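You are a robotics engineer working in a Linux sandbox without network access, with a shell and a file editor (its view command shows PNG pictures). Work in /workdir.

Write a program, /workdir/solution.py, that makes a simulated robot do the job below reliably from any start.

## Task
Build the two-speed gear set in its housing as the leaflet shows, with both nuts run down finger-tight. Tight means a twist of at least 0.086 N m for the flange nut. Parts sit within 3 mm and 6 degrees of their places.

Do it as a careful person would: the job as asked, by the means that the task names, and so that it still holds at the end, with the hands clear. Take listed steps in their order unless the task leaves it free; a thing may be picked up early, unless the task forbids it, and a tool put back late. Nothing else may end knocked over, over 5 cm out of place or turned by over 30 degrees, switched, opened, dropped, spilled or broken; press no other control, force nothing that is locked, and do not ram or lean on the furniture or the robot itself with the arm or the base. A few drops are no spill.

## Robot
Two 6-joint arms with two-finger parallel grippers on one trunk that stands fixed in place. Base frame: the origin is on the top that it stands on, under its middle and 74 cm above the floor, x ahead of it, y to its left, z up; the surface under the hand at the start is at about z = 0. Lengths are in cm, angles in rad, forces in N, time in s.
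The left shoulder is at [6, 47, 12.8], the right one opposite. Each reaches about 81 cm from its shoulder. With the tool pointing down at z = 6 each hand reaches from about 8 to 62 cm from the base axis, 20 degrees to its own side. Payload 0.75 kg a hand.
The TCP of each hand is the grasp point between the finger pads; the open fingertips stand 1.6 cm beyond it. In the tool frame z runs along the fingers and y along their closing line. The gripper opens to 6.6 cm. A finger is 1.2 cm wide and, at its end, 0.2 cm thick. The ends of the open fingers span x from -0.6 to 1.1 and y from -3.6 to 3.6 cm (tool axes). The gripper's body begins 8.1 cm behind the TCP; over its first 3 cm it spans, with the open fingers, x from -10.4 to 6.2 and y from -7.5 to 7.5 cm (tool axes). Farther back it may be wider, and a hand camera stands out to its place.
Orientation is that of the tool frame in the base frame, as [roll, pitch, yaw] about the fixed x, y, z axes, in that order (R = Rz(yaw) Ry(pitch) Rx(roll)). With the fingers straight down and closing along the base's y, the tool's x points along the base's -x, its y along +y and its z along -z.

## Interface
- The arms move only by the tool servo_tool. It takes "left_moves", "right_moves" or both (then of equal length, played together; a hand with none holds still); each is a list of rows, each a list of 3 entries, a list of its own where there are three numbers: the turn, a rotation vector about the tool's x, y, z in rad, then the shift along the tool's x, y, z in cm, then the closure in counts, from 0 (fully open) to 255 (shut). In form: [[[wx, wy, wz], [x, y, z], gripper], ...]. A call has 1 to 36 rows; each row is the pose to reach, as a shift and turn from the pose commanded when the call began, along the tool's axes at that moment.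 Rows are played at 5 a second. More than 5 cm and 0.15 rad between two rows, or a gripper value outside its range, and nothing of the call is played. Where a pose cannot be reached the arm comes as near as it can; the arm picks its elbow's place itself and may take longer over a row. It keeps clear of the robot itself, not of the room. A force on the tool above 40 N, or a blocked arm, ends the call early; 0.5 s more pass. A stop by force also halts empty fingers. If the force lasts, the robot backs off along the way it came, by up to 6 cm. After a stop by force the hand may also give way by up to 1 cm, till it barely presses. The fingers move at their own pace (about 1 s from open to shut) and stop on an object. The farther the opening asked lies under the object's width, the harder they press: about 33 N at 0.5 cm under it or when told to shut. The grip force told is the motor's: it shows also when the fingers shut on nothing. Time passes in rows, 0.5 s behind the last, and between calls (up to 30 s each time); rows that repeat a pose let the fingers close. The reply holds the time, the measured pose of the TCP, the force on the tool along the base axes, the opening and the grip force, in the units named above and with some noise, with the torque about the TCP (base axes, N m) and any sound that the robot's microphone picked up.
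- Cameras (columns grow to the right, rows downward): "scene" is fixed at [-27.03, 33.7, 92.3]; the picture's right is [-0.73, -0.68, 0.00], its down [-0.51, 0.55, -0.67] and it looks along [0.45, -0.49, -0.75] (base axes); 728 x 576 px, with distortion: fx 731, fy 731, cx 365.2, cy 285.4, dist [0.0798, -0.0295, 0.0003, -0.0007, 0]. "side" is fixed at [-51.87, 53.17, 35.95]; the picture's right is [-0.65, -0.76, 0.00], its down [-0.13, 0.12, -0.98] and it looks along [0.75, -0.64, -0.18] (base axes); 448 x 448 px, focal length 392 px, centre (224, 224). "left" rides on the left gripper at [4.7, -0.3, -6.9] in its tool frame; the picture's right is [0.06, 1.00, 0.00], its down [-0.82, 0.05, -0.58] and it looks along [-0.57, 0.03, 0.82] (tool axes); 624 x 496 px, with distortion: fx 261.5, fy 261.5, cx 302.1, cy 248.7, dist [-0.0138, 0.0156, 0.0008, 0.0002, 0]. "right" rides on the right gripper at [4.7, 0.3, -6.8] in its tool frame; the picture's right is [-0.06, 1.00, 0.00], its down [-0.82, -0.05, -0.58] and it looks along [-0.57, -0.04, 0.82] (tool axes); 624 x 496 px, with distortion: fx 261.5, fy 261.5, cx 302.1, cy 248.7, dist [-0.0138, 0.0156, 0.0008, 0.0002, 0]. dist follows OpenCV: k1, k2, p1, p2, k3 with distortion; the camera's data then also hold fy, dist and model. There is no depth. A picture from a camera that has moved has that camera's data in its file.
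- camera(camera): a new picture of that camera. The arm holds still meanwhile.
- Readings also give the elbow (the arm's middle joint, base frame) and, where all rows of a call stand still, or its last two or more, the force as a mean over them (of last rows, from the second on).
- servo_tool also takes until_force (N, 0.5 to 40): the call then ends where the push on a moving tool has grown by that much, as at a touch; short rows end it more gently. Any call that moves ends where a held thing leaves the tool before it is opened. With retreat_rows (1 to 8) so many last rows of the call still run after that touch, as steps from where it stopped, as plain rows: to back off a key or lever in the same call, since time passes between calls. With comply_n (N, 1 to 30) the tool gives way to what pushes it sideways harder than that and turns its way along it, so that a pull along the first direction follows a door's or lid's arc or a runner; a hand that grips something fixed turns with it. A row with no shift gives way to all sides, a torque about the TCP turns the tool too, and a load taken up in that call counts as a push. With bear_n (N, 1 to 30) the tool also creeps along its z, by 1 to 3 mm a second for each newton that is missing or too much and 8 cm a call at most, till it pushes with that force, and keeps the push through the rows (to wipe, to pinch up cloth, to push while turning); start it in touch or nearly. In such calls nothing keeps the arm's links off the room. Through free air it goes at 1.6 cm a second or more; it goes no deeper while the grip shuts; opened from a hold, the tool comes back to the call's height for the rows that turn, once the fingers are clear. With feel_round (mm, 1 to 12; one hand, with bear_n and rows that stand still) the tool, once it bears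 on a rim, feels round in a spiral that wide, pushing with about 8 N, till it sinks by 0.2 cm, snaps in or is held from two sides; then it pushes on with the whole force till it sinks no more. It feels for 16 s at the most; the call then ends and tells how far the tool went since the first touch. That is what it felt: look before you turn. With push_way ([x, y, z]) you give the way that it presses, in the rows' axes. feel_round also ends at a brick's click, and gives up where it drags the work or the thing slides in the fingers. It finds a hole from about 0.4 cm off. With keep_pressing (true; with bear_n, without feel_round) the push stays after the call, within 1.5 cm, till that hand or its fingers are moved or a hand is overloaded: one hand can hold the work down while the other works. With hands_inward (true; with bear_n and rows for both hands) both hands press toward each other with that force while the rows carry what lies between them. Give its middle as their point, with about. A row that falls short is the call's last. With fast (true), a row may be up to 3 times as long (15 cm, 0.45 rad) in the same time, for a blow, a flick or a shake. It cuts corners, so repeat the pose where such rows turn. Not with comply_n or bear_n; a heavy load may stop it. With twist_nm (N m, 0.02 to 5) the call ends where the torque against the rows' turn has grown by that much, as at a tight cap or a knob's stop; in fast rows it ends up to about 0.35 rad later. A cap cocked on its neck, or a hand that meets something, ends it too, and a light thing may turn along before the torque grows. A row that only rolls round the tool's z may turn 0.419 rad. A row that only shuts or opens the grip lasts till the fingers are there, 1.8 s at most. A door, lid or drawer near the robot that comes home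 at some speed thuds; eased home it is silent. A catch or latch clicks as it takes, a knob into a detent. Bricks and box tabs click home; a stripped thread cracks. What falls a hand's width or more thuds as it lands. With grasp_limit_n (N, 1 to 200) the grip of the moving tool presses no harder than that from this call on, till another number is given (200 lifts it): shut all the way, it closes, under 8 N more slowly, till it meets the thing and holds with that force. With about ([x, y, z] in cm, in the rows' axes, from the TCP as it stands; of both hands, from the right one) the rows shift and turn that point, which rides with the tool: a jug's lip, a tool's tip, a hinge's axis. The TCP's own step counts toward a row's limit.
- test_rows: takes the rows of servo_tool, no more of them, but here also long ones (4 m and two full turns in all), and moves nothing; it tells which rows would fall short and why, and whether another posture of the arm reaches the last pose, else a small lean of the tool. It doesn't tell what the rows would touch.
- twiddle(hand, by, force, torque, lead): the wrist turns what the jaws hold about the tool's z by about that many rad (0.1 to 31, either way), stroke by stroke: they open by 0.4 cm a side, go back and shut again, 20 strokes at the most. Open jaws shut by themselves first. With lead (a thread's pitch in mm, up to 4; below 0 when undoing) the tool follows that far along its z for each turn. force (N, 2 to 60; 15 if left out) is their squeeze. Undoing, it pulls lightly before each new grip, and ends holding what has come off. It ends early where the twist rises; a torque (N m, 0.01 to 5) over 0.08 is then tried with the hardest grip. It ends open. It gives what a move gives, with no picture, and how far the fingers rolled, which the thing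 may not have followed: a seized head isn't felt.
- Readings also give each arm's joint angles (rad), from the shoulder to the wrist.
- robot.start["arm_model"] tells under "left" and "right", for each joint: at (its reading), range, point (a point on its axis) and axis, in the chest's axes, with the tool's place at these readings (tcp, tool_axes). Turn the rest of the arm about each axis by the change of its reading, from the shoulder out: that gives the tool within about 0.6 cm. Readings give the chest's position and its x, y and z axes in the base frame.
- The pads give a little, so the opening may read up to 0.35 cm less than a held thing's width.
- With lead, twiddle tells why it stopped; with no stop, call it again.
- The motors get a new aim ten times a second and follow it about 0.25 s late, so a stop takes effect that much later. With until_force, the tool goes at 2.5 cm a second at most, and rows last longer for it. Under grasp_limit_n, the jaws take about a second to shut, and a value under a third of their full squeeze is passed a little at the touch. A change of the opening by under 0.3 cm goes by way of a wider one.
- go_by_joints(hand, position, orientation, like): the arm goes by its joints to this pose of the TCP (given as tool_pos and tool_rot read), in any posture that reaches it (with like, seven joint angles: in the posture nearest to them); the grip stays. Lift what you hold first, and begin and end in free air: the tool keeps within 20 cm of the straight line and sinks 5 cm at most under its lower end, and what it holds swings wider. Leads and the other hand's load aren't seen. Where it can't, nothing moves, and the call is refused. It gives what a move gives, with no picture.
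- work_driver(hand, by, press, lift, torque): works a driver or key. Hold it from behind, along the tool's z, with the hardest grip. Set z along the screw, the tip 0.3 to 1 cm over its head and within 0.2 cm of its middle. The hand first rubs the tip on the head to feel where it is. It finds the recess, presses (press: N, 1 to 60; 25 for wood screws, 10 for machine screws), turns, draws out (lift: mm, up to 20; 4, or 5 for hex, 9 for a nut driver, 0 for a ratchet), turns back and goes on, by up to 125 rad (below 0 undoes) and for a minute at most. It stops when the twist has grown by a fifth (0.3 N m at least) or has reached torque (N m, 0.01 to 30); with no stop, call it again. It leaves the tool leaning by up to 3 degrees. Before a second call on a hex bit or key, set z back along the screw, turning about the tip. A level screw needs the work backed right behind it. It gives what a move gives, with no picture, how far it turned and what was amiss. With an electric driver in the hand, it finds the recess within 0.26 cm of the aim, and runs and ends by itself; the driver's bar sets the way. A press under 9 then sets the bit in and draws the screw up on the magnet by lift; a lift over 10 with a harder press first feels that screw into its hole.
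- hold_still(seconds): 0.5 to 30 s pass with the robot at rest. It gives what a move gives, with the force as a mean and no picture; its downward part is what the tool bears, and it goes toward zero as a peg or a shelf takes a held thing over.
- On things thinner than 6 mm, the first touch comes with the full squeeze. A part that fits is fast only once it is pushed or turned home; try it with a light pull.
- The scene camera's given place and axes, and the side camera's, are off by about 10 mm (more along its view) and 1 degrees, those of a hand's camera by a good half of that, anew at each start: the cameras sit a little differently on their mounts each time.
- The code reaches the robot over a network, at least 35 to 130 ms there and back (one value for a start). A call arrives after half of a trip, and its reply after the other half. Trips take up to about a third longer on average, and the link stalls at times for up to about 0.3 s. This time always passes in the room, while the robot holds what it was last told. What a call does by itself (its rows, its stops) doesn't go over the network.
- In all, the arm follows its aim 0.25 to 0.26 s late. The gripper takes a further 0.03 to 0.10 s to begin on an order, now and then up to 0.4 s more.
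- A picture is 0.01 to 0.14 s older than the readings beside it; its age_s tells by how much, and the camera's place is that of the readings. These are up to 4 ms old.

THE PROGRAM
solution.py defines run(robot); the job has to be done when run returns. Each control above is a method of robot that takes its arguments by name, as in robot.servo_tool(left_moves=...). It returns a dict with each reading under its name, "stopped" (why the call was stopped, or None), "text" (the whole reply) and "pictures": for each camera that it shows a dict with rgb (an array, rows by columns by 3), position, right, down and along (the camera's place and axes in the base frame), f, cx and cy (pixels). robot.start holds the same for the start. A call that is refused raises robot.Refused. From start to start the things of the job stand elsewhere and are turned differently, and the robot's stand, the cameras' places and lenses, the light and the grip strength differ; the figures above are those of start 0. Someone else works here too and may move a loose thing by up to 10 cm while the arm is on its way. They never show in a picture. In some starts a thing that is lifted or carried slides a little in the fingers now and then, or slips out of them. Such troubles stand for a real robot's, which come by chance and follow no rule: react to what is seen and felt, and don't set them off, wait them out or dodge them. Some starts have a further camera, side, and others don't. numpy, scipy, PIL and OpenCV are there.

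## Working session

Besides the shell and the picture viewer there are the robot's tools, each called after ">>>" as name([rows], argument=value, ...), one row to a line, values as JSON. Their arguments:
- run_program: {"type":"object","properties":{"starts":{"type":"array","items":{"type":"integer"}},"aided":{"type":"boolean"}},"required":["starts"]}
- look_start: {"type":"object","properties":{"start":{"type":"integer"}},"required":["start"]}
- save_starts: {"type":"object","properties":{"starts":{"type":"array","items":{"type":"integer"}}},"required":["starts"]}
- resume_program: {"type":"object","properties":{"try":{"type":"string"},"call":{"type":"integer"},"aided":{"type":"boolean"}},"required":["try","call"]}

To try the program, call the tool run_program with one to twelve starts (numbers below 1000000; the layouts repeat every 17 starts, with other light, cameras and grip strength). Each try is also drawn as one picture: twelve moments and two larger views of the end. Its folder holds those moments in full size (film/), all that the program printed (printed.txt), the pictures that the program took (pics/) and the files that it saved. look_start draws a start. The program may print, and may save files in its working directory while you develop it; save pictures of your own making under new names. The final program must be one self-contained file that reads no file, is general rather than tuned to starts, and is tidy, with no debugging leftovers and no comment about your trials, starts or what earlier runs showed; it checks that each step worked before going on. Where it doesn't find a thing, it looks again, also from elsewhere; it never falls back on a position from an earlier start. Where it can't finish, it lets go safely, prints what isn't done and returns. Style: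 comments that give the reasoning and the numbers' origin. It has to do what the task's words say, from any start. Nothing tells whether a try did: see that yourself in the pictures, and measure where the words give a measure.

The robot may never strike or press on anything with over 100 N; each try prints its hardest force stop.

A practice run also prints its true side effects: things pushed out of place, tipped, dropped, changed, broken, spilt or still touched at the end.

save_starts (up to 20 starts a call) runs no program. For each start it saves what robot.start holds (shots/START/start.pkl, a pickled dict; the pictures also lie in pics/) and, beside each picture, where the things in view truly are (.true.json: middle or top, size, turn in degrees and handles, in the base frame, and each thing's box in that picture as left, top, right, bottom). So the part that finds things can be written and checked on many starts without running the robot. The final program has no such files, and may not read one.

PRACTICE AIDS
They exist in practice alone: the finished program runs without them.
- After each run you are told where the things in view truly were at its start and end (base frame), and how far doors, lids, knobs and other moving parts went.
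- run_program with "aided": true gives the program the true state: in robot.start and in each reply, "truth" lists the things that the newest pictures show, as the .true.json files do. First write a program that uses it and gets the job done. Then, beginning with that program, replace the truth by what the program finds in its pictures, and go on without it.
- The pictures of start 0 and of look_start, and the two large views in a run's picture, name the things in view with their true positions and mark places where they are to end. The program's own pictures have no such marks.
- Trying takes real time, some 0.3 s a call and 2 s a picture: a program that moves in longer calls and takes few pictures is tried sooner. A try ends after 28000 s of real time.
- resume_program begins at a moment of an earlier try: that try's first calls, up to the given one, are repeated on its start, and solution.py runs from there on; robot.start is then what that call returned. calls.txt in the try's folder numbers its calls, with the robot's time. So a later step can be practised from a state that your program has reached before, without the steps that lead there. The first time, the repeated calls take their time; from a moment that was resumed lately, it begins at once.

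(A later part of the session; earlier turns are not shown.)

>>> run_program(starts=[0,1,2,3], aided=true)

```text
start 0: the program ran to its end; ended at 192 s after 90 calls; force stops 0; side effects: gs bearing is still touched; picture: runs/024_start0/film.png
truly, at the start (base frame, cm): ball bearing middle [33.7, 12.5, 0.5], turned 6.0 degrees; ball bearing middle [39.9, -5.4, 0.5], turned 167.0 degrees; ball bearing middle [46.2, -4.6, 0.5], turned -174.0 degrees; ball bearing middle [14.3, -2.3, 0.5], turned 70.0 degrees; input shaft middle [41.0, 17.5, 5.0], turned -25.0 degrees; output shaft middle [41.0, 12.5, 5.0], turned -12.0 degrees; small drive gear middle [46.6, 27.0, 0.7], turned -127.0 degrees; large driven gear middle [16.5, -15.4, 0.7], turned -79.0 degrees; large drive gear middle [19.9, -40.3, 0.7], turned 95.0 degrees; small driven gear middle [46.3, 7.4, 0.7], turned -62.0 degrees; spacer sleeve middle [33.0, -42.8, 1.0], turned 106.0 degrees; grooved shift collar middle [46.2, -16.5, 1.0], turned -137.0 degrees; shift fork middle [6.8, -18.4, 1.2], turned -87.0 degrees; shift rail middle [41.0, 7.5, 3.8], turned 92.0 degrees; bearing plate middle [42.7, -39.6, 0.5], turned -90.0 degrees; flange nut middle [21.3, -27.6, 0.5], turned 98.0 degrees
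truly, at the end (base frame, cm): ball bearing middle [33.7, 12.5, 0.5], turned 6.0 degrees; ball bearing middle [39.9, -5.4, 0.5], turned 167.0 degrees; ball bearing middle [46.2, -4.6, 0.5], turned -174.0 degrees; ball bearing middle [31.0, -7.9, 2.7], turned 129.0 degrees; input shaft middle [41.0, 17.5, 5.0], turned -25.0 degrees; output shaft middle [41.0, 12.5, 5.0], turned -12.0 degrees; small drive gear middle [46.6, 27.0, 0.7], turned -127.0 degrees; large driven gear middle [16.5, -15.4, 0.7], turned -79.0 degrees; large drive gear middle [19.9, -40.3, 0.7], turned 95.0 degrees; small driven gear middle [46.3, 7.4, 0.7], turned -62.0 degrees; spacer sleeve middle [33.0, -42.8, 1.0], turned 106.0 degrees; grooved shift collar middle [46.2, -16.5, 1.0], turned -137.0 degrees; shift fork middle [6.8, -18.4, 1.2], turned -87.0 degrees; shift rail middle [41.0, 7.5, 3.8], turned 92.0 degrees; bearing plate middle [42.7, -39.6, 0.5], turned -90.0 degrees; flange nut middle [21.3, -27.6, 0.5], turned 98.0 degrees
run:1594 > run:1529 > do:1518 > recover:1481 Trouble('still holding')
calls 90 sim 192.2 real 272 cpu 45

start 1: the program ran to its end; ended at 174 s after 90 calls; force stops 0; side effects: gs bearing is still touched; picture: runs/024_start1/film.png
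truly, at the start (base frame, cm): ball bearing middle [26.2, 33.5, 0.5], turned -130.0 degrees; ball bearing middle [35.1, 45.0, 0.5], turned 134.0 degrees; ball bearing middle [41.6, 28.2, 0.5], turned -51.0 degrees; ball bearing middle [6.3, 31.0, 0.5], turned 90.0 degrees; input shaft middle [36.0, 32.5, 5.0], turned -25.0 degrees; output shaft middle [36.0, 27.5, 5.0], turned -12.0 degrees; small drive gear middle [17.1, 27.2, 0.7], turned -16.0 degrees; large driven gear middle [15.7, -10.1, 0.7], turned -92.0 degrees; large drive gear middle [20.5, -29.0, 0.7], turned 56.0 degrees; small driven gear middle [35.7, 12.4, 0.7], turned -69.0 degrees; spacer sleeve middle [30.3, -23.6, 1.0], turned 48.0 degrees; grooved shift collar middle [36.9, -27.2, 1.0], turned -109.0 degrees; shift fork middle [44.0, -35.0, 1.2], turned 81.0 degrees; shift rail middle [36.0, 22.5, 3.8], turned 92.0 degrees; bearing plate middle [36.3, -6.8, 0.5], turned -103.0 degrees; flange nut middle [42.6, 15.9, 0.5], turned -120.0 degrees
truly, at the end (base frame, cm): ball bearing middle [26.2, 33.5, 0.5], turned -130.0 degrees; ball bearing middle [26.0, 7.1, 2.6], turned -152.0 degrees; ball bearing middle [41.6, 28.2, 0.5], turned -51.0 degrees; ball bearing middle [6.3, 31.0, 0.5], turned 90.0 degrees; input shaft middle [36.0, 32.5, 5.0], turned -25.0 degrees; output shaft middle [36.0, 27.5, 5.0], turned -12.0 degrees; small drive gear middle [17.1, 27.2, 0.7], turned -16.0 degrees; large driven gear middle [15.7, -10.1, 0.7], turned -92.0 degrees; large drive gear middle [20.5, -29.0, 0.7], turned 56.0 degrees; small driven gear middle [35.7, 12.4, 0.7], turned -69.0 degrees; spacer sleeve middle [30.3, -23.6, 1.0], turned 48.0 degrees; grooved shift collar middle [36.9, -27.2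, 1.0], turned -109.0 degrees; shift fork middle [44.0, -35.0, 1.2], turned 81.0 degrees; shift rail middle [36.0, 22.5, 3.8], turned 92.0 degrees; bearing plate middle [36.3, -6.8, 0.5], turned -103.0 degrees; flange nut middle [42.6, 15.9, 0.5], turned -120.0 degrees
run:1594 > run:1529 > do:1518 > recover:1481 Trouble('still holding')
calls 90 sim 174.0 real 251 cpu 38

start 2: the program ran to its end; ended at 196 s after 97 calls; force stops 0; side effects: gs bearing is still touched; picture: runs/024_start2/film.png
truly, at the start (base frame, cm): ball bearing middle [26.3, 11.6, 0.5], turned -144.0 degrees; ball bearing middle [10.0, 9.4, 0.5], turned -179.0 degrees; ball bearing middle [18.8, 17.1, 0.5], turned -72.0 degrees; ball bearing middle [8.6, 18.0, 0.5], turned 25.0 degrees; input shaft middle [36.0, 17.5, 5.0], turned -25.0 degrees; output shaft middle [36.0, 12.5, 5.0], turned -12.0 degrees; small drive gear middle [41.8, 0.1, 0.7], turned -90.0 degrees; large driven gear middle [29.7, -37.8, 0.7], turned -175.0 degrees; large drive gear middle [13.0, -16.2, 0.7], turned 32.0 degrees; small driven gear middle [25.6, 25.8, 0.7], turned 34.0 degrees; spacer sleeve middle [37.7, -13.2, 1.0], turned 169.0 degrees; grooved shift collar middle [7.5, -30.9, 1.0], turned 95.0 degrees; shift fork middle [28.2, -45.1, 1.2], turned -4.0 degrees; shift rail middle [36.0, 7.5, 3.8], turned 92.0 degrees; bearing plate middle [40.3, -31.4, 0.5], turned -88.0 degrees; flange nut middle [15.3, 3.0, 0.5], turned -70.0 degrees
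truly, at the end (base frame, cm): ball bearing middle [26.0, -12.0, 2.5], turned -174.0 degrees; ball bearing middle [26.0, -7.9, 2.4], turned -165.0 degrees; ball bearing middle [18.8, 17.1, 0.5], turned -72.0 degrees; ball bearing middle [8.6, 18.0, 0.5], turned 25.0 degrees; input shaft middle [36.0, 17.5, 5.0], turned -25.0 degrees; output shaft middle [36.0, 12.5, 5.0], turned -12.0 degrees; small drive gear middle [41.8, 0.1, 0.7], turned -90.0 degrees; large driven gear middle [29.7, -37.8, 0.7], turned -175.0 degrees; large drive gear middle [13.0, -16.2, 0.7], turned 32.0 degrees; small driven gear middle [25.6, 25.8, 0.7], turned 34.0 degrees; spacer sleeve middle [37.7, -13.2, 1.0], turned 169.0 degrees; grooved shift collar middle [7.5, -30.9, 1.0], turned 95.0 degrees; shift fork middle [28.2, -45.1, 1.2], turned -4.0 degrees; shift rail middle [36.0, 7.5, 3.8], turned 92.0 degrees; bearing plate middle [40.3, -31.4, 0.5], turned -88.0 degrees; flange nut middle [15.3, 3.0, 0.5], turned -70.0 degrees
run:1594 > run:1529 > do:1518 > recover:1481 Trouble('still holding')
calls 97 sim 196.1 real 289 cpu 41

start 3: the program ran to its end; ended at 207 s after 100 calls; force stops 0; side effects: gs bearing is still touched; picture: runs/024_start3/film.png
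truly, at the start (base frame, cm): ball bearing middle [30.1, 36.6, 0.5], turned -79.0 degrees; ball bearing middle [28.6, 25.6, 0.5], turned 47.0 degrees; ball bearing middle [40.5, 41.9, 0.5], turned 123.0 degrees; ball bearing middle [5.0, 27.2, 0.5], turned 72.0 degrees; input shaft middle [36.0, 32.5, 5.0], turned -25.0 degrees; output shaft middle [36.0, 27.5, 5.0], turned -12.0 degrees; small drive gear middle [43.8, 17.0, 0.7], turned 161.0 degrees; large driven gear middle [11.7, -7.4, 0.7], turned -37.0 degrees; large drive gear middle [25.9, -18.1, 0.7], turned -180.0 degrees; small driven gear middle [14.9, 16.9, 0.7], turned -127.0 degrees; spacer sleeve middle [38.1, -15.0, 1.0], turned 44.0 degrees; grooved shift collar middle [33.0, -13.9, 1.0], turned -1.0 degrees; shift fork middle [17.6, -26.4, 1.2], turned -4.0 degrees; shift rail middle [36.0, 22.5, 3.8], turned 92.0 degrees; bearing plate middle [49.3, -27.0, 0.5], turned 5.0 degrees; flange nut middle [15.0, 11.0, 0.5], turned -53.0 degrees
truly, at the end (base frame, cm): ball bearing middle [30.1, 36.6, 0.5], turned -79.0 degrees; ball bearing middle [28.6, 25.6, 0.5], turned 47.0 degrees; ball bearing middle [26.0, 2.8, 2.7], turned -19.0 degrees; ball bearing middle [26.0, 7.1, 2.4], turned -126.0 degrees; input shaft middle [36.0, 32.5, 5.0], turned -25.0 degrees; output shaft middle [36.0, 27.5, 5.0], turned -12.0 degrees; small drive gear middle [43.8, 17.0, 0.7], turned 161.0 degrees; large driven gear middle [11.7, -7.4, 0.7], turned -37.0 degrees; large drive gear middle [25.9, -18.1, 0.7], turned -180.0 degrees; small driven gear middle [14.9, 16.9, 0.7], turned -127.0 degrees; spacer sleeve middle [38.1, -15.0, 1.0], turned 44.0 degrees; grooved shift collar middle [33.0, -13.9, 1.0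], turned -1.0 degrees; shift fork middle [17.6, -26.4, 1.2], turned -4.0 degrees; shift rail middle [36.0, 22.5, 3.8], turned 92.0 degrees; bearing plate middle [49.3, -27.0, 0.5], turned 5.0 degrees; flange nut middle [15.0, 11.0, 0.5], turned -53.0 degrees
run:1594 > run:1529 > do:1518 > recover:1481 Trouble('still holding')
calls 100 sim 207.4 real 309 cpu 46
```

```bash
cd /workdir && for s in 0 3; do ./lg 024_start$s | awk '/STEP/{p=1} p' | grep -v sight| cut -c1-150 | head -$((16+s*7)); done
```

```text
[56 123s] STEP ball bearing right 0.305 pitch 0.0 place 90.024
[56 123s] fly left [28.0 43.2 18.0] room 5.0 z 16.35 2
[57 126s] fly right [15.9 -1.6 7.0] room 4.27 z 18.078 2
[59 130s] examine [(0.88, 129, ([ 0.03, 0.07, -0.04, -0. , -0. , -0. ]))]
[61 132s] examine [(0.91, 120, ([-0.01, -0.06, -0.03, 0. , -0. , -0. ]))]
[61 132s] grasp off [0.1 -0.3 1.4 -1.5 -2.1 -1.0]
[62 133s] grasp off [-0.2 0.3 -0.6 1.6 1.8 -0.5]
[63 134s] gripped 3.08 [0.0 0.3 0.7 -2.3 0.7 0.5]
[64 136s] fly right [31.5 -7.7 6.0] room 1.597 z 6.056 2
[66 139s] held 0.973 111 [-0.1 -0.1 0.7 4.0 -3.6 -0.0] 3.08 ERR [5.1 0.4 1.1] tilt0 yaw0
[67 141s] bring 2.7 [-0.2 0.9 1.2 -2.8 -1.0 0.0] 3.08
[68 141s] held 0.973 111 [-0.0 -0.0 0.0 0.5 1.8 -0.0] 3.08 ERR [4.9 0.3 1.0] tilt1 yaw0
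[69 143s] bring 1.85 [0.1 -0.6 3.0 -0.9 -3.4 0.8] 3.08
[70 148s] wiggle 1.65 [0.5 -0.7 5.1 -0.2 -10.8 -10.3] 3.08
[71 148s] held 0.98 102 [0.1 0.1 -0.2 2.0 -4.5 0.0] 3.08 ERR [5.3 0.1 0.4] tilt1 yaw0
[72 150s] bring 2.437 [0.3 -0.7 0.7 -2.7 -4.2 -2.9] 3.08
[45 105s] STEP ball bearing left 0.529 pitch 0.0 place 75.102
[45 105s] fly left [4.5 25.9 6.9] room 4.27 z 16.385 2
[47 108s] examine [(0.86, 125, ([ 0.13, -0.24, 0.11, -0.01, -0. , -0. ]))]
[49 111s] examine [(0.94, 125, ([-0.01, -0. , -0.01, 0. , 0. , 0. ]))]
[49 111s] grasp off [1.5 0.1 -0.2 0.3 4.2 -1.6]
[50 112s] gripped 3.08 [0.1 1.6 0.2 4.2 0.3 1.6]
[51 114s] fly left [25.8 7.2 6.0] room 1.627 z 10.098 2
[53 119s] held 0.913 115 [-0.1 -0.3 -1.7 5.7 -1.6 0.0] 3.08 ERR [-3.5 -3.4 1.8] tilt0 yaw0
[54 121s] bring 2.7 [-0.5 -0.2 0.6 4.4 3.3 4.1] 3.08
[55 121s] held 0.922 116 [-0.0 -0.2 -0.2 -5.5 0.3 0.0] 3.08 ERR [-2.9 -3.4 1.0] tilt0 yaw0
[56 123s] bring 1.85 [-0.9 0.1 2.1 -0.4 3.9 -0.2] 3.08
[57 123s] held 0.914 105 [0.0 -0.1 -0.1 -2.5 0.0 0.0] 3.08 ERR [-2.8 -3.2 1.0] tilt0 yaw0
[60 126s] seated 0.923 117 [-0.3 0.6 1.1 -2.6 4.4 0.2] ERR [-2.7 -3.1 1.1] tilt0 yaw0
[60 126s] TRUTH ['ball bearing [26.0, 7.1] z[1.9, 2.9] tilt0 yaw-126.0']
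[60 126s] STATE 1
[60 126s] STEP ball bearing left 0.468 pitch 0.0 place -104.898
[60 126s] fly left [41.0 42.7 7.0] room 1.526 z 13.7 2
[62 131s] examine [(0.88, 129, ([ 0.03, 0.01, -0.01, -0. , -0. , 0. ]))]
[64 134s] examine [(0.89, 122, ([ 0.05, -0.04, 0. , -0. , -0. , 0. ]))]
[64 134s] grasp off [-0.7 -0.7 -0.3 3.9 -2.8 -0.1]
[65 135s] gripped 3.08 [1.1 0.0 0.3 -0.8 -4.8 0.1]
[66 137s] fly left [25.7 2.6 6.0] room 1.518 z 14.089 2
[67 139s] >> servo_tool ['heard: thud', 'stopped in row 9 (left hand): the held thing left the tool; the commanded pose is now the measured one']
[67 139s] TROUBLE the left arm was stopped on its way ['ball bearing [30.1, 36.6] z[0.0, 1.0] tilt0 yaw-79.0', 'ball bearing [28.6, 25.6] z[0.0, 1.0] 
[68 141s] STEP ball bearing left 0.467 pitch 0.0 place -104.898
[68 141s] fly left [41.1 42.7 7.0] room 2.944 z 14.109 2
[70 143s] examine [(0.92, 129, ([ 0.64, -0.6 , 0.04, -0. , 0. , -0. ]))]
[72 145s] examine [(0.89, 122, ([-0.01, -0.04, -0.02, -0. , 0. , -0. ]))]
[72 145s] grasp off [-0.2 -0.7 0.3 -1.8 -2.8 4.1]
[73 146s] gripped 3.09 [0.6 -0.3 -0.3 3.2 -0.7 -4.1]
[74 148s] fly left [25.7 2.6 6.0] room 1.516 z 14.152 2
[76 153s] held 0.973 113 [0.1 -0.1 0.1 -0.5 2.6 -0.0] 3.09 ERR [-2.9 -1.0 0.4] tilt0 yaw0
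[77 155s] bring 2.7 [-0.3 1.1 0.6 1.0 1.5 -1.9] 3.09
[78 155s] held 0.965 113 [-0.0 -0.0 0.0 0.6 0.5 -0.0] 3.09 ERR [-3.0 -1.2 0.4] tilt0 yaw0
[79 157s] bring 1.85 [-0.2 1.5 4.9 2.5 1.2 1.0] 3.09
[80 163s] wiggle 1.838 [-0.0 0.2 3.7 0.4 0.4 -2.0] 3.09
[81 163s] held 0.913 104 [0.2 0.1 0.9 63.8 -57.3 0.3] 3.09 ERR [-2.6 -1.6 0.8] tilt8 yaw0
```

```bash
cd /workdir && ls && wc -l src/* && cat src/g_job.py
```

```text
build.py
dev
lg
mont.py
pics
runs
shots
solution.py
src
start0
t.py
t2.py
v
x.py
   91 src/a_geom.py
  130 src/b_shape.py
  226 src/c_parts.py
  201 src/d_view.py
  275 src/e_arm.py
  245 src/f_bench.py
  364 src/g_job.py
 1532 total
# ---------------------------------------------------------------------------
# The job
# ---------------------------------------------------------------------------

# at: the axis in the housing; top: the height at which the part's foot first meets something;
# seat: the height at which its foot ends.
Step = namedtuple("Step", "shape at top seat")
SHAFT_TOP, PLATE_TOP = 10.2, 9.52
LEAFLET = [
    Step(BEARING, INPUT, DECK, 1.9),
    Step(BEARING, OUTPUT, DECK, 1.9),
    Step(INPUT_SHAFT, INPUT, 2.9, 2.0),
    Step(OUTPUT_SHAFT, OUTPUT, 2.9, 2.0),
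    Step(SMALL_DRIVE, INPUT, SHAFT_TOP, 3.5),
    Step(LARGE_DRIVEN, OUTPUT, SHAFT_TOP, 3.5),
    Step(SLEEVE, INPUT, SHAFT_TOP, 4.9),
    Step(COLLAR, OUTPUT, SHAFT_TOP, 4.9),
    Step(FORK, RAIL_AT, BOSS_TOP, BOSS_TOP),
    Step(RAIL, RAIL_AT, BOSS_TOP + FORK.height, 3.4),
    Step(LARGE_DRIVE, INPUT, SHAFT_TOP, 6.9),
    Step(SMALL_DRIVEN, OUTPUT, SHAFT_TOP, 6.9),
    Step(PLATE, (0, 0), STUD_TOP, PILLAR_TOP),
    Step(BEARING, INPUT, SHAFT_TOP, 9.0),
    Step(BEARING, OUTPUT, SHAFT_TOP, 9.0),
    Step(NUT, STUDS[0], STUD_TOP, PLATE_TOP),
    Step(NUT, STUDS[1], STUD_TOP, PLATE_TOP),
]
# A stroke on a nut is five of its six flats, as much as the wrist has; the lead is in cm a turn.
STROKE, LEAD = 5 * PI / 3, 0.15

# grasp: the tool in the part's frame; goal: the part's pose at the end.
Move = namedtuple("Move", "cost arm thing grasp goal")


def level(pose, height):
    return shift(z=height - pose[2, 3]) @ pose


def grasps(shape, pitch):
    """The tool in the part's frame, for each heading."""
    height = shape.grip_height + 0.3 * abs(pitch)
    return hand_pose((0, 0, height), shape.headings, pitch) @ shift(-TIP_X * (shape is not NUT), 0, -TIP_Z)


class Job(Bench):
    def strain(self, arm, tools, thing, opening):
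        """How ill each tool pose suits the arm; 100 or more where it cannot be."""
        joints = arm.joints_for(tools)
        margin = np.minimum(arm.margin(tools), arm.margin(shift(z=1.5) @ tools))
        cost = 100.0 * (margin < 0) + 3 * np.maximum(0.3 - margin, 0) + 0.04 * joints[:, 5] ** 2
        within = margin >= 0
        if within.any():
            points = carry(tools[within], hand_points(opening))
            room = self.room(points, thing, points[..., 2].min() + 0.3)
            # The leaflet leans back somewhere behind the parts, so the hand may not overhang them.
            behind = max(tools[0, 0, 3] + 3.5, 44) + 0.6 * points[..., 2] - points[..., 0]
            cost[within] += (100 * (room < 0.05) + 0.4 / np.maximum(room, 0.05)
                             + 0.5 * np.maximum(1 - behind.min(1), 0))
        return cost

    def best_move(self, thing, goal, top, arms=None, any_yaw=False):
        """The arm and the grasp that best suit both the part's place and its goal."""
        shape, moves = thing.shape, []
        count = len(shape.headings)
        turns = np.arange(count) - np.arange(count)[:, None]
        wrong_yaw = 0 if any_yaw else 1000 * (turns * shape.fold % count != 0)
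        pitches = [0] if shape is NUT else [0, 0.15, -0.15, 0.3, -0.3, 0.45, -0.45, 0.6]
        for pitch, arm in itertools.product(pitches, arms or self.arms):
            slant = 2 * abs(pitch) + 4 * pitch ** 2
            if any(move.cost < slant + 0.2 for move in moves):
                break
            grips = grasps(shape, pitch)
            pick = self.strain(arm, thing.pose @ grips, thing, min(shape.width + 1.6, FULL_OPEN))
            place = self.strain(arm, goal @ grips, thing, shape.width + 0.5)
            place += 100 * (arm.margin(shift(z=top + 0.5 - goal[2, 3]) @ goal @ grips) < 0)
            cost = pick[:, None] + place + wrong_yaw + slant
            i, j = np.unravel_index(cost.argmin(), cost.shape)
            moves.append(Move(cost[i, j], arm, thing, grips[i],
                              goal @ about(Z, turns[i, j] * 2 * PI / count)))
        return min(moves, key=lambda move: move.cost)

    def sort_rack(self):
        """Tell which of the rack's three holes holds which shaft, and which the rail."""
        rack = next(thing for thing in self.loose if thing.shape is RACK)
        arm = self.arms[int(rack.pose[1, 3] < 0)]
        heading = wrap(yaw_of(rack.pose), PI)
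        point = carry(rack.pose, 4 * UP)
        arm.opening = FULL_OPEN
        self.travel(arm, arm.leaned(hand_pose(point, heading, 0.45) @ shift(-2, 0, -13), point))
        view = arm.look(self.things)
        rack.pose = view.hunt(RACK, rack.pose, doubt(0.5, 0.2, 0.01, 0.03), 3, 16).pose
        holes = [rack.pose @ shift(y=y) for y in (-5, 0, 5)]
        holes.sort(key=lambda hole: np.median(view.tints(carry(hole, np.outer(np.linspace(3, 7, 20), UP)))[:, 0]))
        holes[1:] = sorted(holes[1:], key=lambda hole: view.fit(
            RAIL, hole @ shift(z=0.4), doubt(0.03, 0.03, 0.01, 0.01)).share - view.fit(
            OUTPUT_SHAFT, hole @ shift(z=0.9), doubt(0.03, 0.03, 0.01, 0.01)).share)
        for shape, hole, foot in zip((INPUT_SHAFT, OUTPUT_SHAFT, RAIL), holes, (0.9, 0.9, 0.4)):
            self.loose.append(Thing(shape, hole @ shift(z=foot), rack))

    def examine(self, arm, thing, reach):
        """Measure a loose part from close by, and tell whether it is still there."""
        view = arm.look(self.things)
        shape = thing.shape
        if thing.rack:
            rack = thing.rack
            fit = view.hunt(RACK, rack.pose, doubt(0.2, 0.2, 0.01, 0.01), 8, 10)
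            if fit.share > 0.6:
                for other in [other for other in self.loose if other.rack] + [rack]:
                    other.pose = fit.pose @ inv(rack.pose) @ other.pose
            fits = [view.hunt(shape, thing.pose, doubt(0.1, 0.03, 0.01, 0.3, 0.5), 10, 6)]
        elif reach:
            view.things.remove(thing)
            plan = Plan(view, thing.pose[:3, 3], reach + shape.radius, shape.face, 0.125)
            fits = [fit for fit in self.candidates(arm, view, shape, plan)
                    if self.room(fit.pose[None, :3, 3], thing) > 0.5]
        else:
            fits = [view.hunt(shape, thing.pose, doubt(0.3, 0.08, 0.005, 0.03), 1, 12)]
        dbg("  examine", [(round(float(fit.share), 2), fit.count, between(thing.pose, fit.pose)) for fit in fits])
        if not fits:
            return False
        fit = min(fits, key=lambda fit: apart(fit.pose, thing.pose))
        if fit.share < 0.45:
            return False
        # Of the poses that look alike, keep the one nearest to the old, for the grasp's sake.
        change = yaw_of(fit.pose) - yaw_of(thing.pose)
        thing.pose = fit.pose @ about(Z, (wrap(change, 2 * PI / shape.fold) if shape.fold else 0) - change)
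        return True

    def pick(self, move):
        arm, thing, shape = move.arm, move.thing, move.thing.shape
        planned = thing.pose
        arm.opening = FULL_OPEN
        above = shift(z=4 + 0.5 * shape.radius) @ planned @ move.grasp @ shift(-1)
        self.travel(arm, arm.leaned(above, planned[:3, 3]))
        if not self.examine(arm, thing, 6):
            self.loose.remove(thing)
            raise Trouble(f"the {shape.name} is not where it was seen")
        if apart(thing.pose, planned) > 1.5:
            raise Trouble(f"the {shape.name} has moved")
        arm.opening = min(shape.width + 1.6, FULL_OPEN)
        tool = thing.pose @ move.grasp
        arm.move(shift(z=shape.height - shape.grip_height + 0.8) @ tool, tool, pace=2.5, rest=1)
        if not self.examine(arm, thing, 0):
            raise Trouble(f"the {shape.name} is not between the fingers")
        for _ in range(3):
            off = between(arm.tool, thing.pose @ move.grasp)
            dbg("  grasp off", off * [10, 10, 10, 1e3, 1e3, 1e3])
            if (abs(off[:3]) < [0.2, 0.25, 0.13]).all():
                break
            arm.move(thing.pose @ move.grasp)
        arm.hold = inv(arm.tool) @ thing.pose
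        arm.grip(0)
        dbg("  gripped", arm.width, between(inv(move.grasp), arm.hold) * [10, 10, 10, 1e3, 1e3, 1e3])
        arm.hold[1, 3] -= carry(arm.hold, shape.grip_height * UP)[1]
        self.loose.remove(thing)
        arm.held = thing
        arm.check_hold()
        arm.move(shift(z=2.2) @ arm.tool, pace=0.7)
        arm.check_hold()

    def watch(self, arm, learn=False):
        """Measure the hand against the housing, and the held part against the hand."""
        view = self.sight(arm, learn)
        shape = arm.held.shape
        # Between the pads a part can slide two ways, and swing about the closing line.
        slides = restate(shift(-TIP_X, 0, 0.4 - TIP_Z) @ arm.hold) * [1, 0, 1, 0, 0.3, 0]
        fits = []
        for size, tries, reach in (0.08, 6, 8), (0.4, 40, 24):
            spread = size ** 2 * slides @ slides.T + doubt(0.04, 0.02, 0.01, 0.5 * size, shape.grip_height)
            fits.append(view.hunt(shape, arm.tool @ arm.hold, spread, tries, reach))
            dbg("  held", fits[-1].share, fits[-1].count, between(arm.tool @ arm.hold, fits[-1].pose) * [10, 10, 10, 1e3, 1e3, 1e3], arm.width, truth_off(fits[-1].pose, shape))
            if fits[0].share > 0.62:
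                break
        fit = fits[-1] if fits[-1].share > fits[0].share + 0.08 else fits[0]
        if fit.share > 0.4:
            arm.hold = inv(arm.tool) @ fit.pose
        return (arm.tool @ arm.hold)[2, 3]

    def bring(self, arm, *poses, **how):
        """Move the held part through poses; gives the height at which its foot ends."""
        arm.move(*[pose @ inv(arm.hold) for pose in poses], **how)
        dbg("  bring", poses[-1][2, 3], between(poses[-1], arm.tool @ arm.hold) * [10, 10, 10, 1e3, 1e3, 1e3], arm.width)
        arm.check_hold()
        return (arm.tool @ arm.hold)[2, 3]

    def wiggle(self, arm, pose, sway, twist):
        """Press the held part toward pose while it circles and turns to and fro."""
        phase = np.linspace(0, 6 * PI, 24)
        size = np.sin(phase / 6)
        arm.follow([pose @ shift(sway * r * np.cos(a), sway * r * np.sin(a)) @ about(Z, twist * np.sin(a / 3))
                    @ inv(arm.hold) for a, r in zip(phase, size)], touching=True)
        dbg("  wiggle", pose[2, 3], between(pose, arm.tool @ arm.hold) * [10, 10, 10, 1e3, 1e3, 1e3], arm.width)
        arm.check_hold()
        return (arm.tool @ arm.hold)[2, 3]

    def goal(self, task):
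        """A part's pose in the gear set, turned to suit the hexagon or the teeth that it meets."""
        goal = self.housing.pose @ shift(*task.at, task.seat)
        if task.shape in GEARS:
            keyed = [thing for thing in self.built if thing.shape.fold == 6][-1]
            yaw, teeth = yaw_of(inv(goal) @ keyed.pose), len(task.shape.headings)
            if task.at == OUTPUT:
                yaw = (PI - (SMALL[0] + LARGE[0] - teeth) * yaw) / teeth
            return goal @ about(Z, yaw)
        if task.shape is FORK:
            return goal @ about(Z, np.arctan2(*np.subtract(RAIL_AT, OUTPUT)[::-1]))
        if task.shape is RAIL:
            goal[:2, 3] = (goal[:2, 3] + self.built[-1].pose[:2, 3]) / 2
        return goal

    def release(self, arm, goal):
        thing, shape = arm.held, arm.held.shape
        pose = goal @ about(Z, yaw_of(inv(goal) @ arm.tool @ arm.hold))
        arm.grip(shape.width + 0.8)
        arm.held, thing.pose, thing.rack = None, pose, None
        self.built.append(thing)
        arm.move(shift(z=shape.height - shape.grip_height + 1.5) @ arm.tool, pace=1.5, rest=1)
        view = self.sight(arm)
        fit = view.hunt(shape, pose, doubt(0.1, 0.2, 0.02, 0.3 if shape is INPUT_SHAFT else 0.05), 10, 6)
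        dbg("  seated", fit.share, fit.count, between(goal, fit.pose) * [10, 10, 10, 1e3, 1e3, 1e3], truth_off(fit.pose, shape))
        dbg("  TRUTH", truth_near(goal, 3, shape.name))
        thing.pose = fit.pose if shape is FORK else goal @ about(Z, yaw_of(inv(goal) @ fit.pose))

    def hover(self, arm, pose):
        """Carry the held part to just over a pose, and measure it there."""
        above = shift(z=1.5) @ pose
        self.travel(arm, arm.leaned(above @ inv(arm.hold), above[:3, 3]))
        arm.check_hold()
        self.watch(arm, learn=True)
        self.bring(arm, shift(z=0.8) @ pose, shift(z=0.3) @ pose, pace=1.0, rest=1)
        self.watch(arm)

    def insert(self, arm, goal, task):
        """Lower the held part to its seat in short steps, working it past whatever holds it up."""
        pitch = 2 * PI / task.shape.fold if task.shape in GEARS else 0
        turns = [goal @ about(Z, pitch * part) for part in (1 / 2, 1 / 6, -1 / 6, -1 / 3, 1 / 3)]
        self.hover(arm, level(goal, task.top))
        height, home = task.top + 0.3, task.seat + 0.17
        while height > home or (height := self.watch(arm)) > home:
            aim = max(height - 0.85, task.seat - 0.3)
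            height = self.bring(arm, level(goal, aim), pace=0.4, touching=True)
            if height > max(aim + 0.27, home):
                stuck, aim = height, max(height - 0.5, task.seat - 0.3)
                height = self.wiggle(arm, level(goal, aim), 0.35 - 0.03 * len(turns), 0.02 + pitch / 8)
                if height > max(stuck - 0.25, home):
                    if not turns:
                        raise Trouble(f"the {task.shape.name} does not go in")
                    height = self.watch(arm) + 0.3
                    self.bring(arm, level(goal, height), level(turns[-1], height), pace=1.0)
                    goal = turns.pop()
        return goal

    def hook(self, arm, goal, task):
        """Lay the fork's blade on the rail's boss, and slide its prongs into the groove."""
        for lift in (-0.1, 0.05, -0.25, 0.2):
            self.hover(arm, goal @ shift(2.2))
            self.bring(arm, goal @ shift(2.2, 0, lift), goal @ shift(-0.1, 0, lift), pace=0.3, touching=True)
            self.watch(arm)
            if apart(arm.tool @ arm.hold, goal) < 0.25:
                return goal
            self.bring(arm, goal @ shift(2.2, 0, lift), pace=0.5, touching=True)
        raise Trouble("the shift fork does not go into the groove")

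    def screw(self, arm, goal, task):
        """Run the held nut down, stroke by stroke, till the wrist feels it tight on the plate."""
        def wound_up(pose):
            return pose @ about(Z, arm.joints_for(pose @ inv(arm.hold))[5] + STROKE / 2)

        pose = wound_up(level(goal, task.top))
        self.hover(arm, pose)
        self.bring(arm, shift(z=-0.35) @ pose, pace=0.4, touching=True)
        idle = []
        for _ in range(14):
            start, slow = arm.joints[5], pose[2, 3] < task.seat + 0.2
            if arm.roll(STROKE, 0.15 if slow else 0.35, twist_nm=0.13):
                idle.append(arm.twist)
            else:
                arm.roll(0.12, 0.03)
            twist = arm.twist - np.median(idle or 0)
            dbg("  stroke", arm.joints[5] - start, "twist", arm.twist, twist, arm.width, truth_near(goal, 3, "nut"))
            arm.hold = inv(grasps(NUT, 0)[0])
            pose = (level(goal, pose[2, 3] - LEAD * (arm.joints[5] - start) / (2 * PI))
                    @ about(Z, yaw_of(inv(goal) @ arm.tool @ arm.hold)))
            if twist > 0.13 and pose[2, 3] < task.seat + 0.15:
                return goal
            arm.grip(NUT.width + 1)
            pose = pose @ about(Z, PI / 3 * round((arm.joints[5] + STROKE / 2) / (PI / 3) - 0.25))
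            arm.move(pose @ inv(arm.hold), pace=8, rest=1)
            thing, arm.held = arm.held, None
            fit = self.sight(arm).hunt(NUT, pose, doubt(0.05, 0.2, 0.02, 0.1), 3, 6)
            dbg("  nut", fit.share, fit.pose[2, 3], between(pose, fit.pose) * [10, 10, 10, 1e3, 1e3, 1e3])
            arm.held, pose = thing, level(pose, fit.pose[2, 3])
            arm.grip(0)
            arm.check_hold()
        raise Trouble("the flange nut does not come tight")

    def put_down(self, arm, pose):
        thing = arm.held
        self.travel(arm, shift(z=1.5) @ pose @ inv(arm.hold))
        self.bring(arm, shift(z=-0.4) @ pose, pace=0.5, touching=True)
        thing.pose, arm.held = level(arm.tool @ arm.hold, pose[2, 3]), None
        self.loose.append(thing)
        arm.grip(min(thing.shape.width + 1.6, FULL_OPEN))
        arm.move(shift(z=thing.shape.height - thing.shape.grip_height + 1) @ arm.tool, pace=1.5)

    def recover(self):
        for arm in self.arms:
            if arm.held and not arm.holds():
                self.loose.append(arm.held)
                arm.grip(min(arm.held.shape.width + 1.6, FULL_OPEN))
                arm.held = None
            elif arm.held:
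                raise Trouble("still holding")

    def free_spots(self, thing):
        spots = np.array(list(itertools.product(range(14, 43, 4), range(-24, 25, 4), [0.0])))
        return [shift(*spot) for spot in spots[self.room(spots[:, None], thing) > min(thing.shape.radius + 2.5, 4.9)]]

    def fetch(self, task):
        """Pick up a part for the step, by way of a free spot if no one grasp will do."""
        self.search([task.shape])
        goal, top = self.goal(task), task.top
        move = min((self.best_move(thing, goal, top, any_yaw=task.shape in (INPUT_SHAFT, NUT))
                    for thing in self.loose if thing.shape is task.shape), key=lambda move: move.cost)
        if move.cost >= 100:
            thing, place, relays = move.thing, move.thing.pose, []
            for spot in self.free_spots(thing):
                first = self.best_move(thing, spot, 1)
                thing.pose = first.goal
                relays.append((first.cost + self.best_move(thing, goal, top).cost, first))
                thing.pose = place
            cost, first = min(relays, key=lambda relay: relay[0])
            dbg("RELAY", cost, first.arm.side, first.goal[:2, 3])
            self.pick(first)
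            self.put_down(first.arm, first.goal)
            move = self.best_move(thing, goal, top)
        dbg("STEP", task.shape.name, move.arm.side, move.cost, "pitch", tilt_of(move.grasp @ DOWN), "place", np.degrees(yaw_of(move.goal @ move.grasp @ DOWN)))
        self.pick(move)
        return move

    def do(self, task):
        for _ in range(4):
            try:
                move = self.fetch(task)
                fit_in = {FORK: self.hook, NUT: self.screw}.get(task.shape, self.insert)
                self.release(move.arm, fit_in(move.arm, move.goal, task))
                return
            except Trouble as trouble:
                dbg("TROUBLE", trouble, truth_near(np.eye(4), 200, task.shape.name))
                self.recover()
        raise Trouble("gave up")


def run(robot):
    job = Job(robot)
    job.calibrate()
    job.search(ON_TABLE)
    job.sort_rack()
    for k, task in enumerate(LEAFLET):
        save(job, k)
        job.do(task)
    save(job, 17)
    for arm in job.arms:
        job.fly(arm, job.parking(arm))
```

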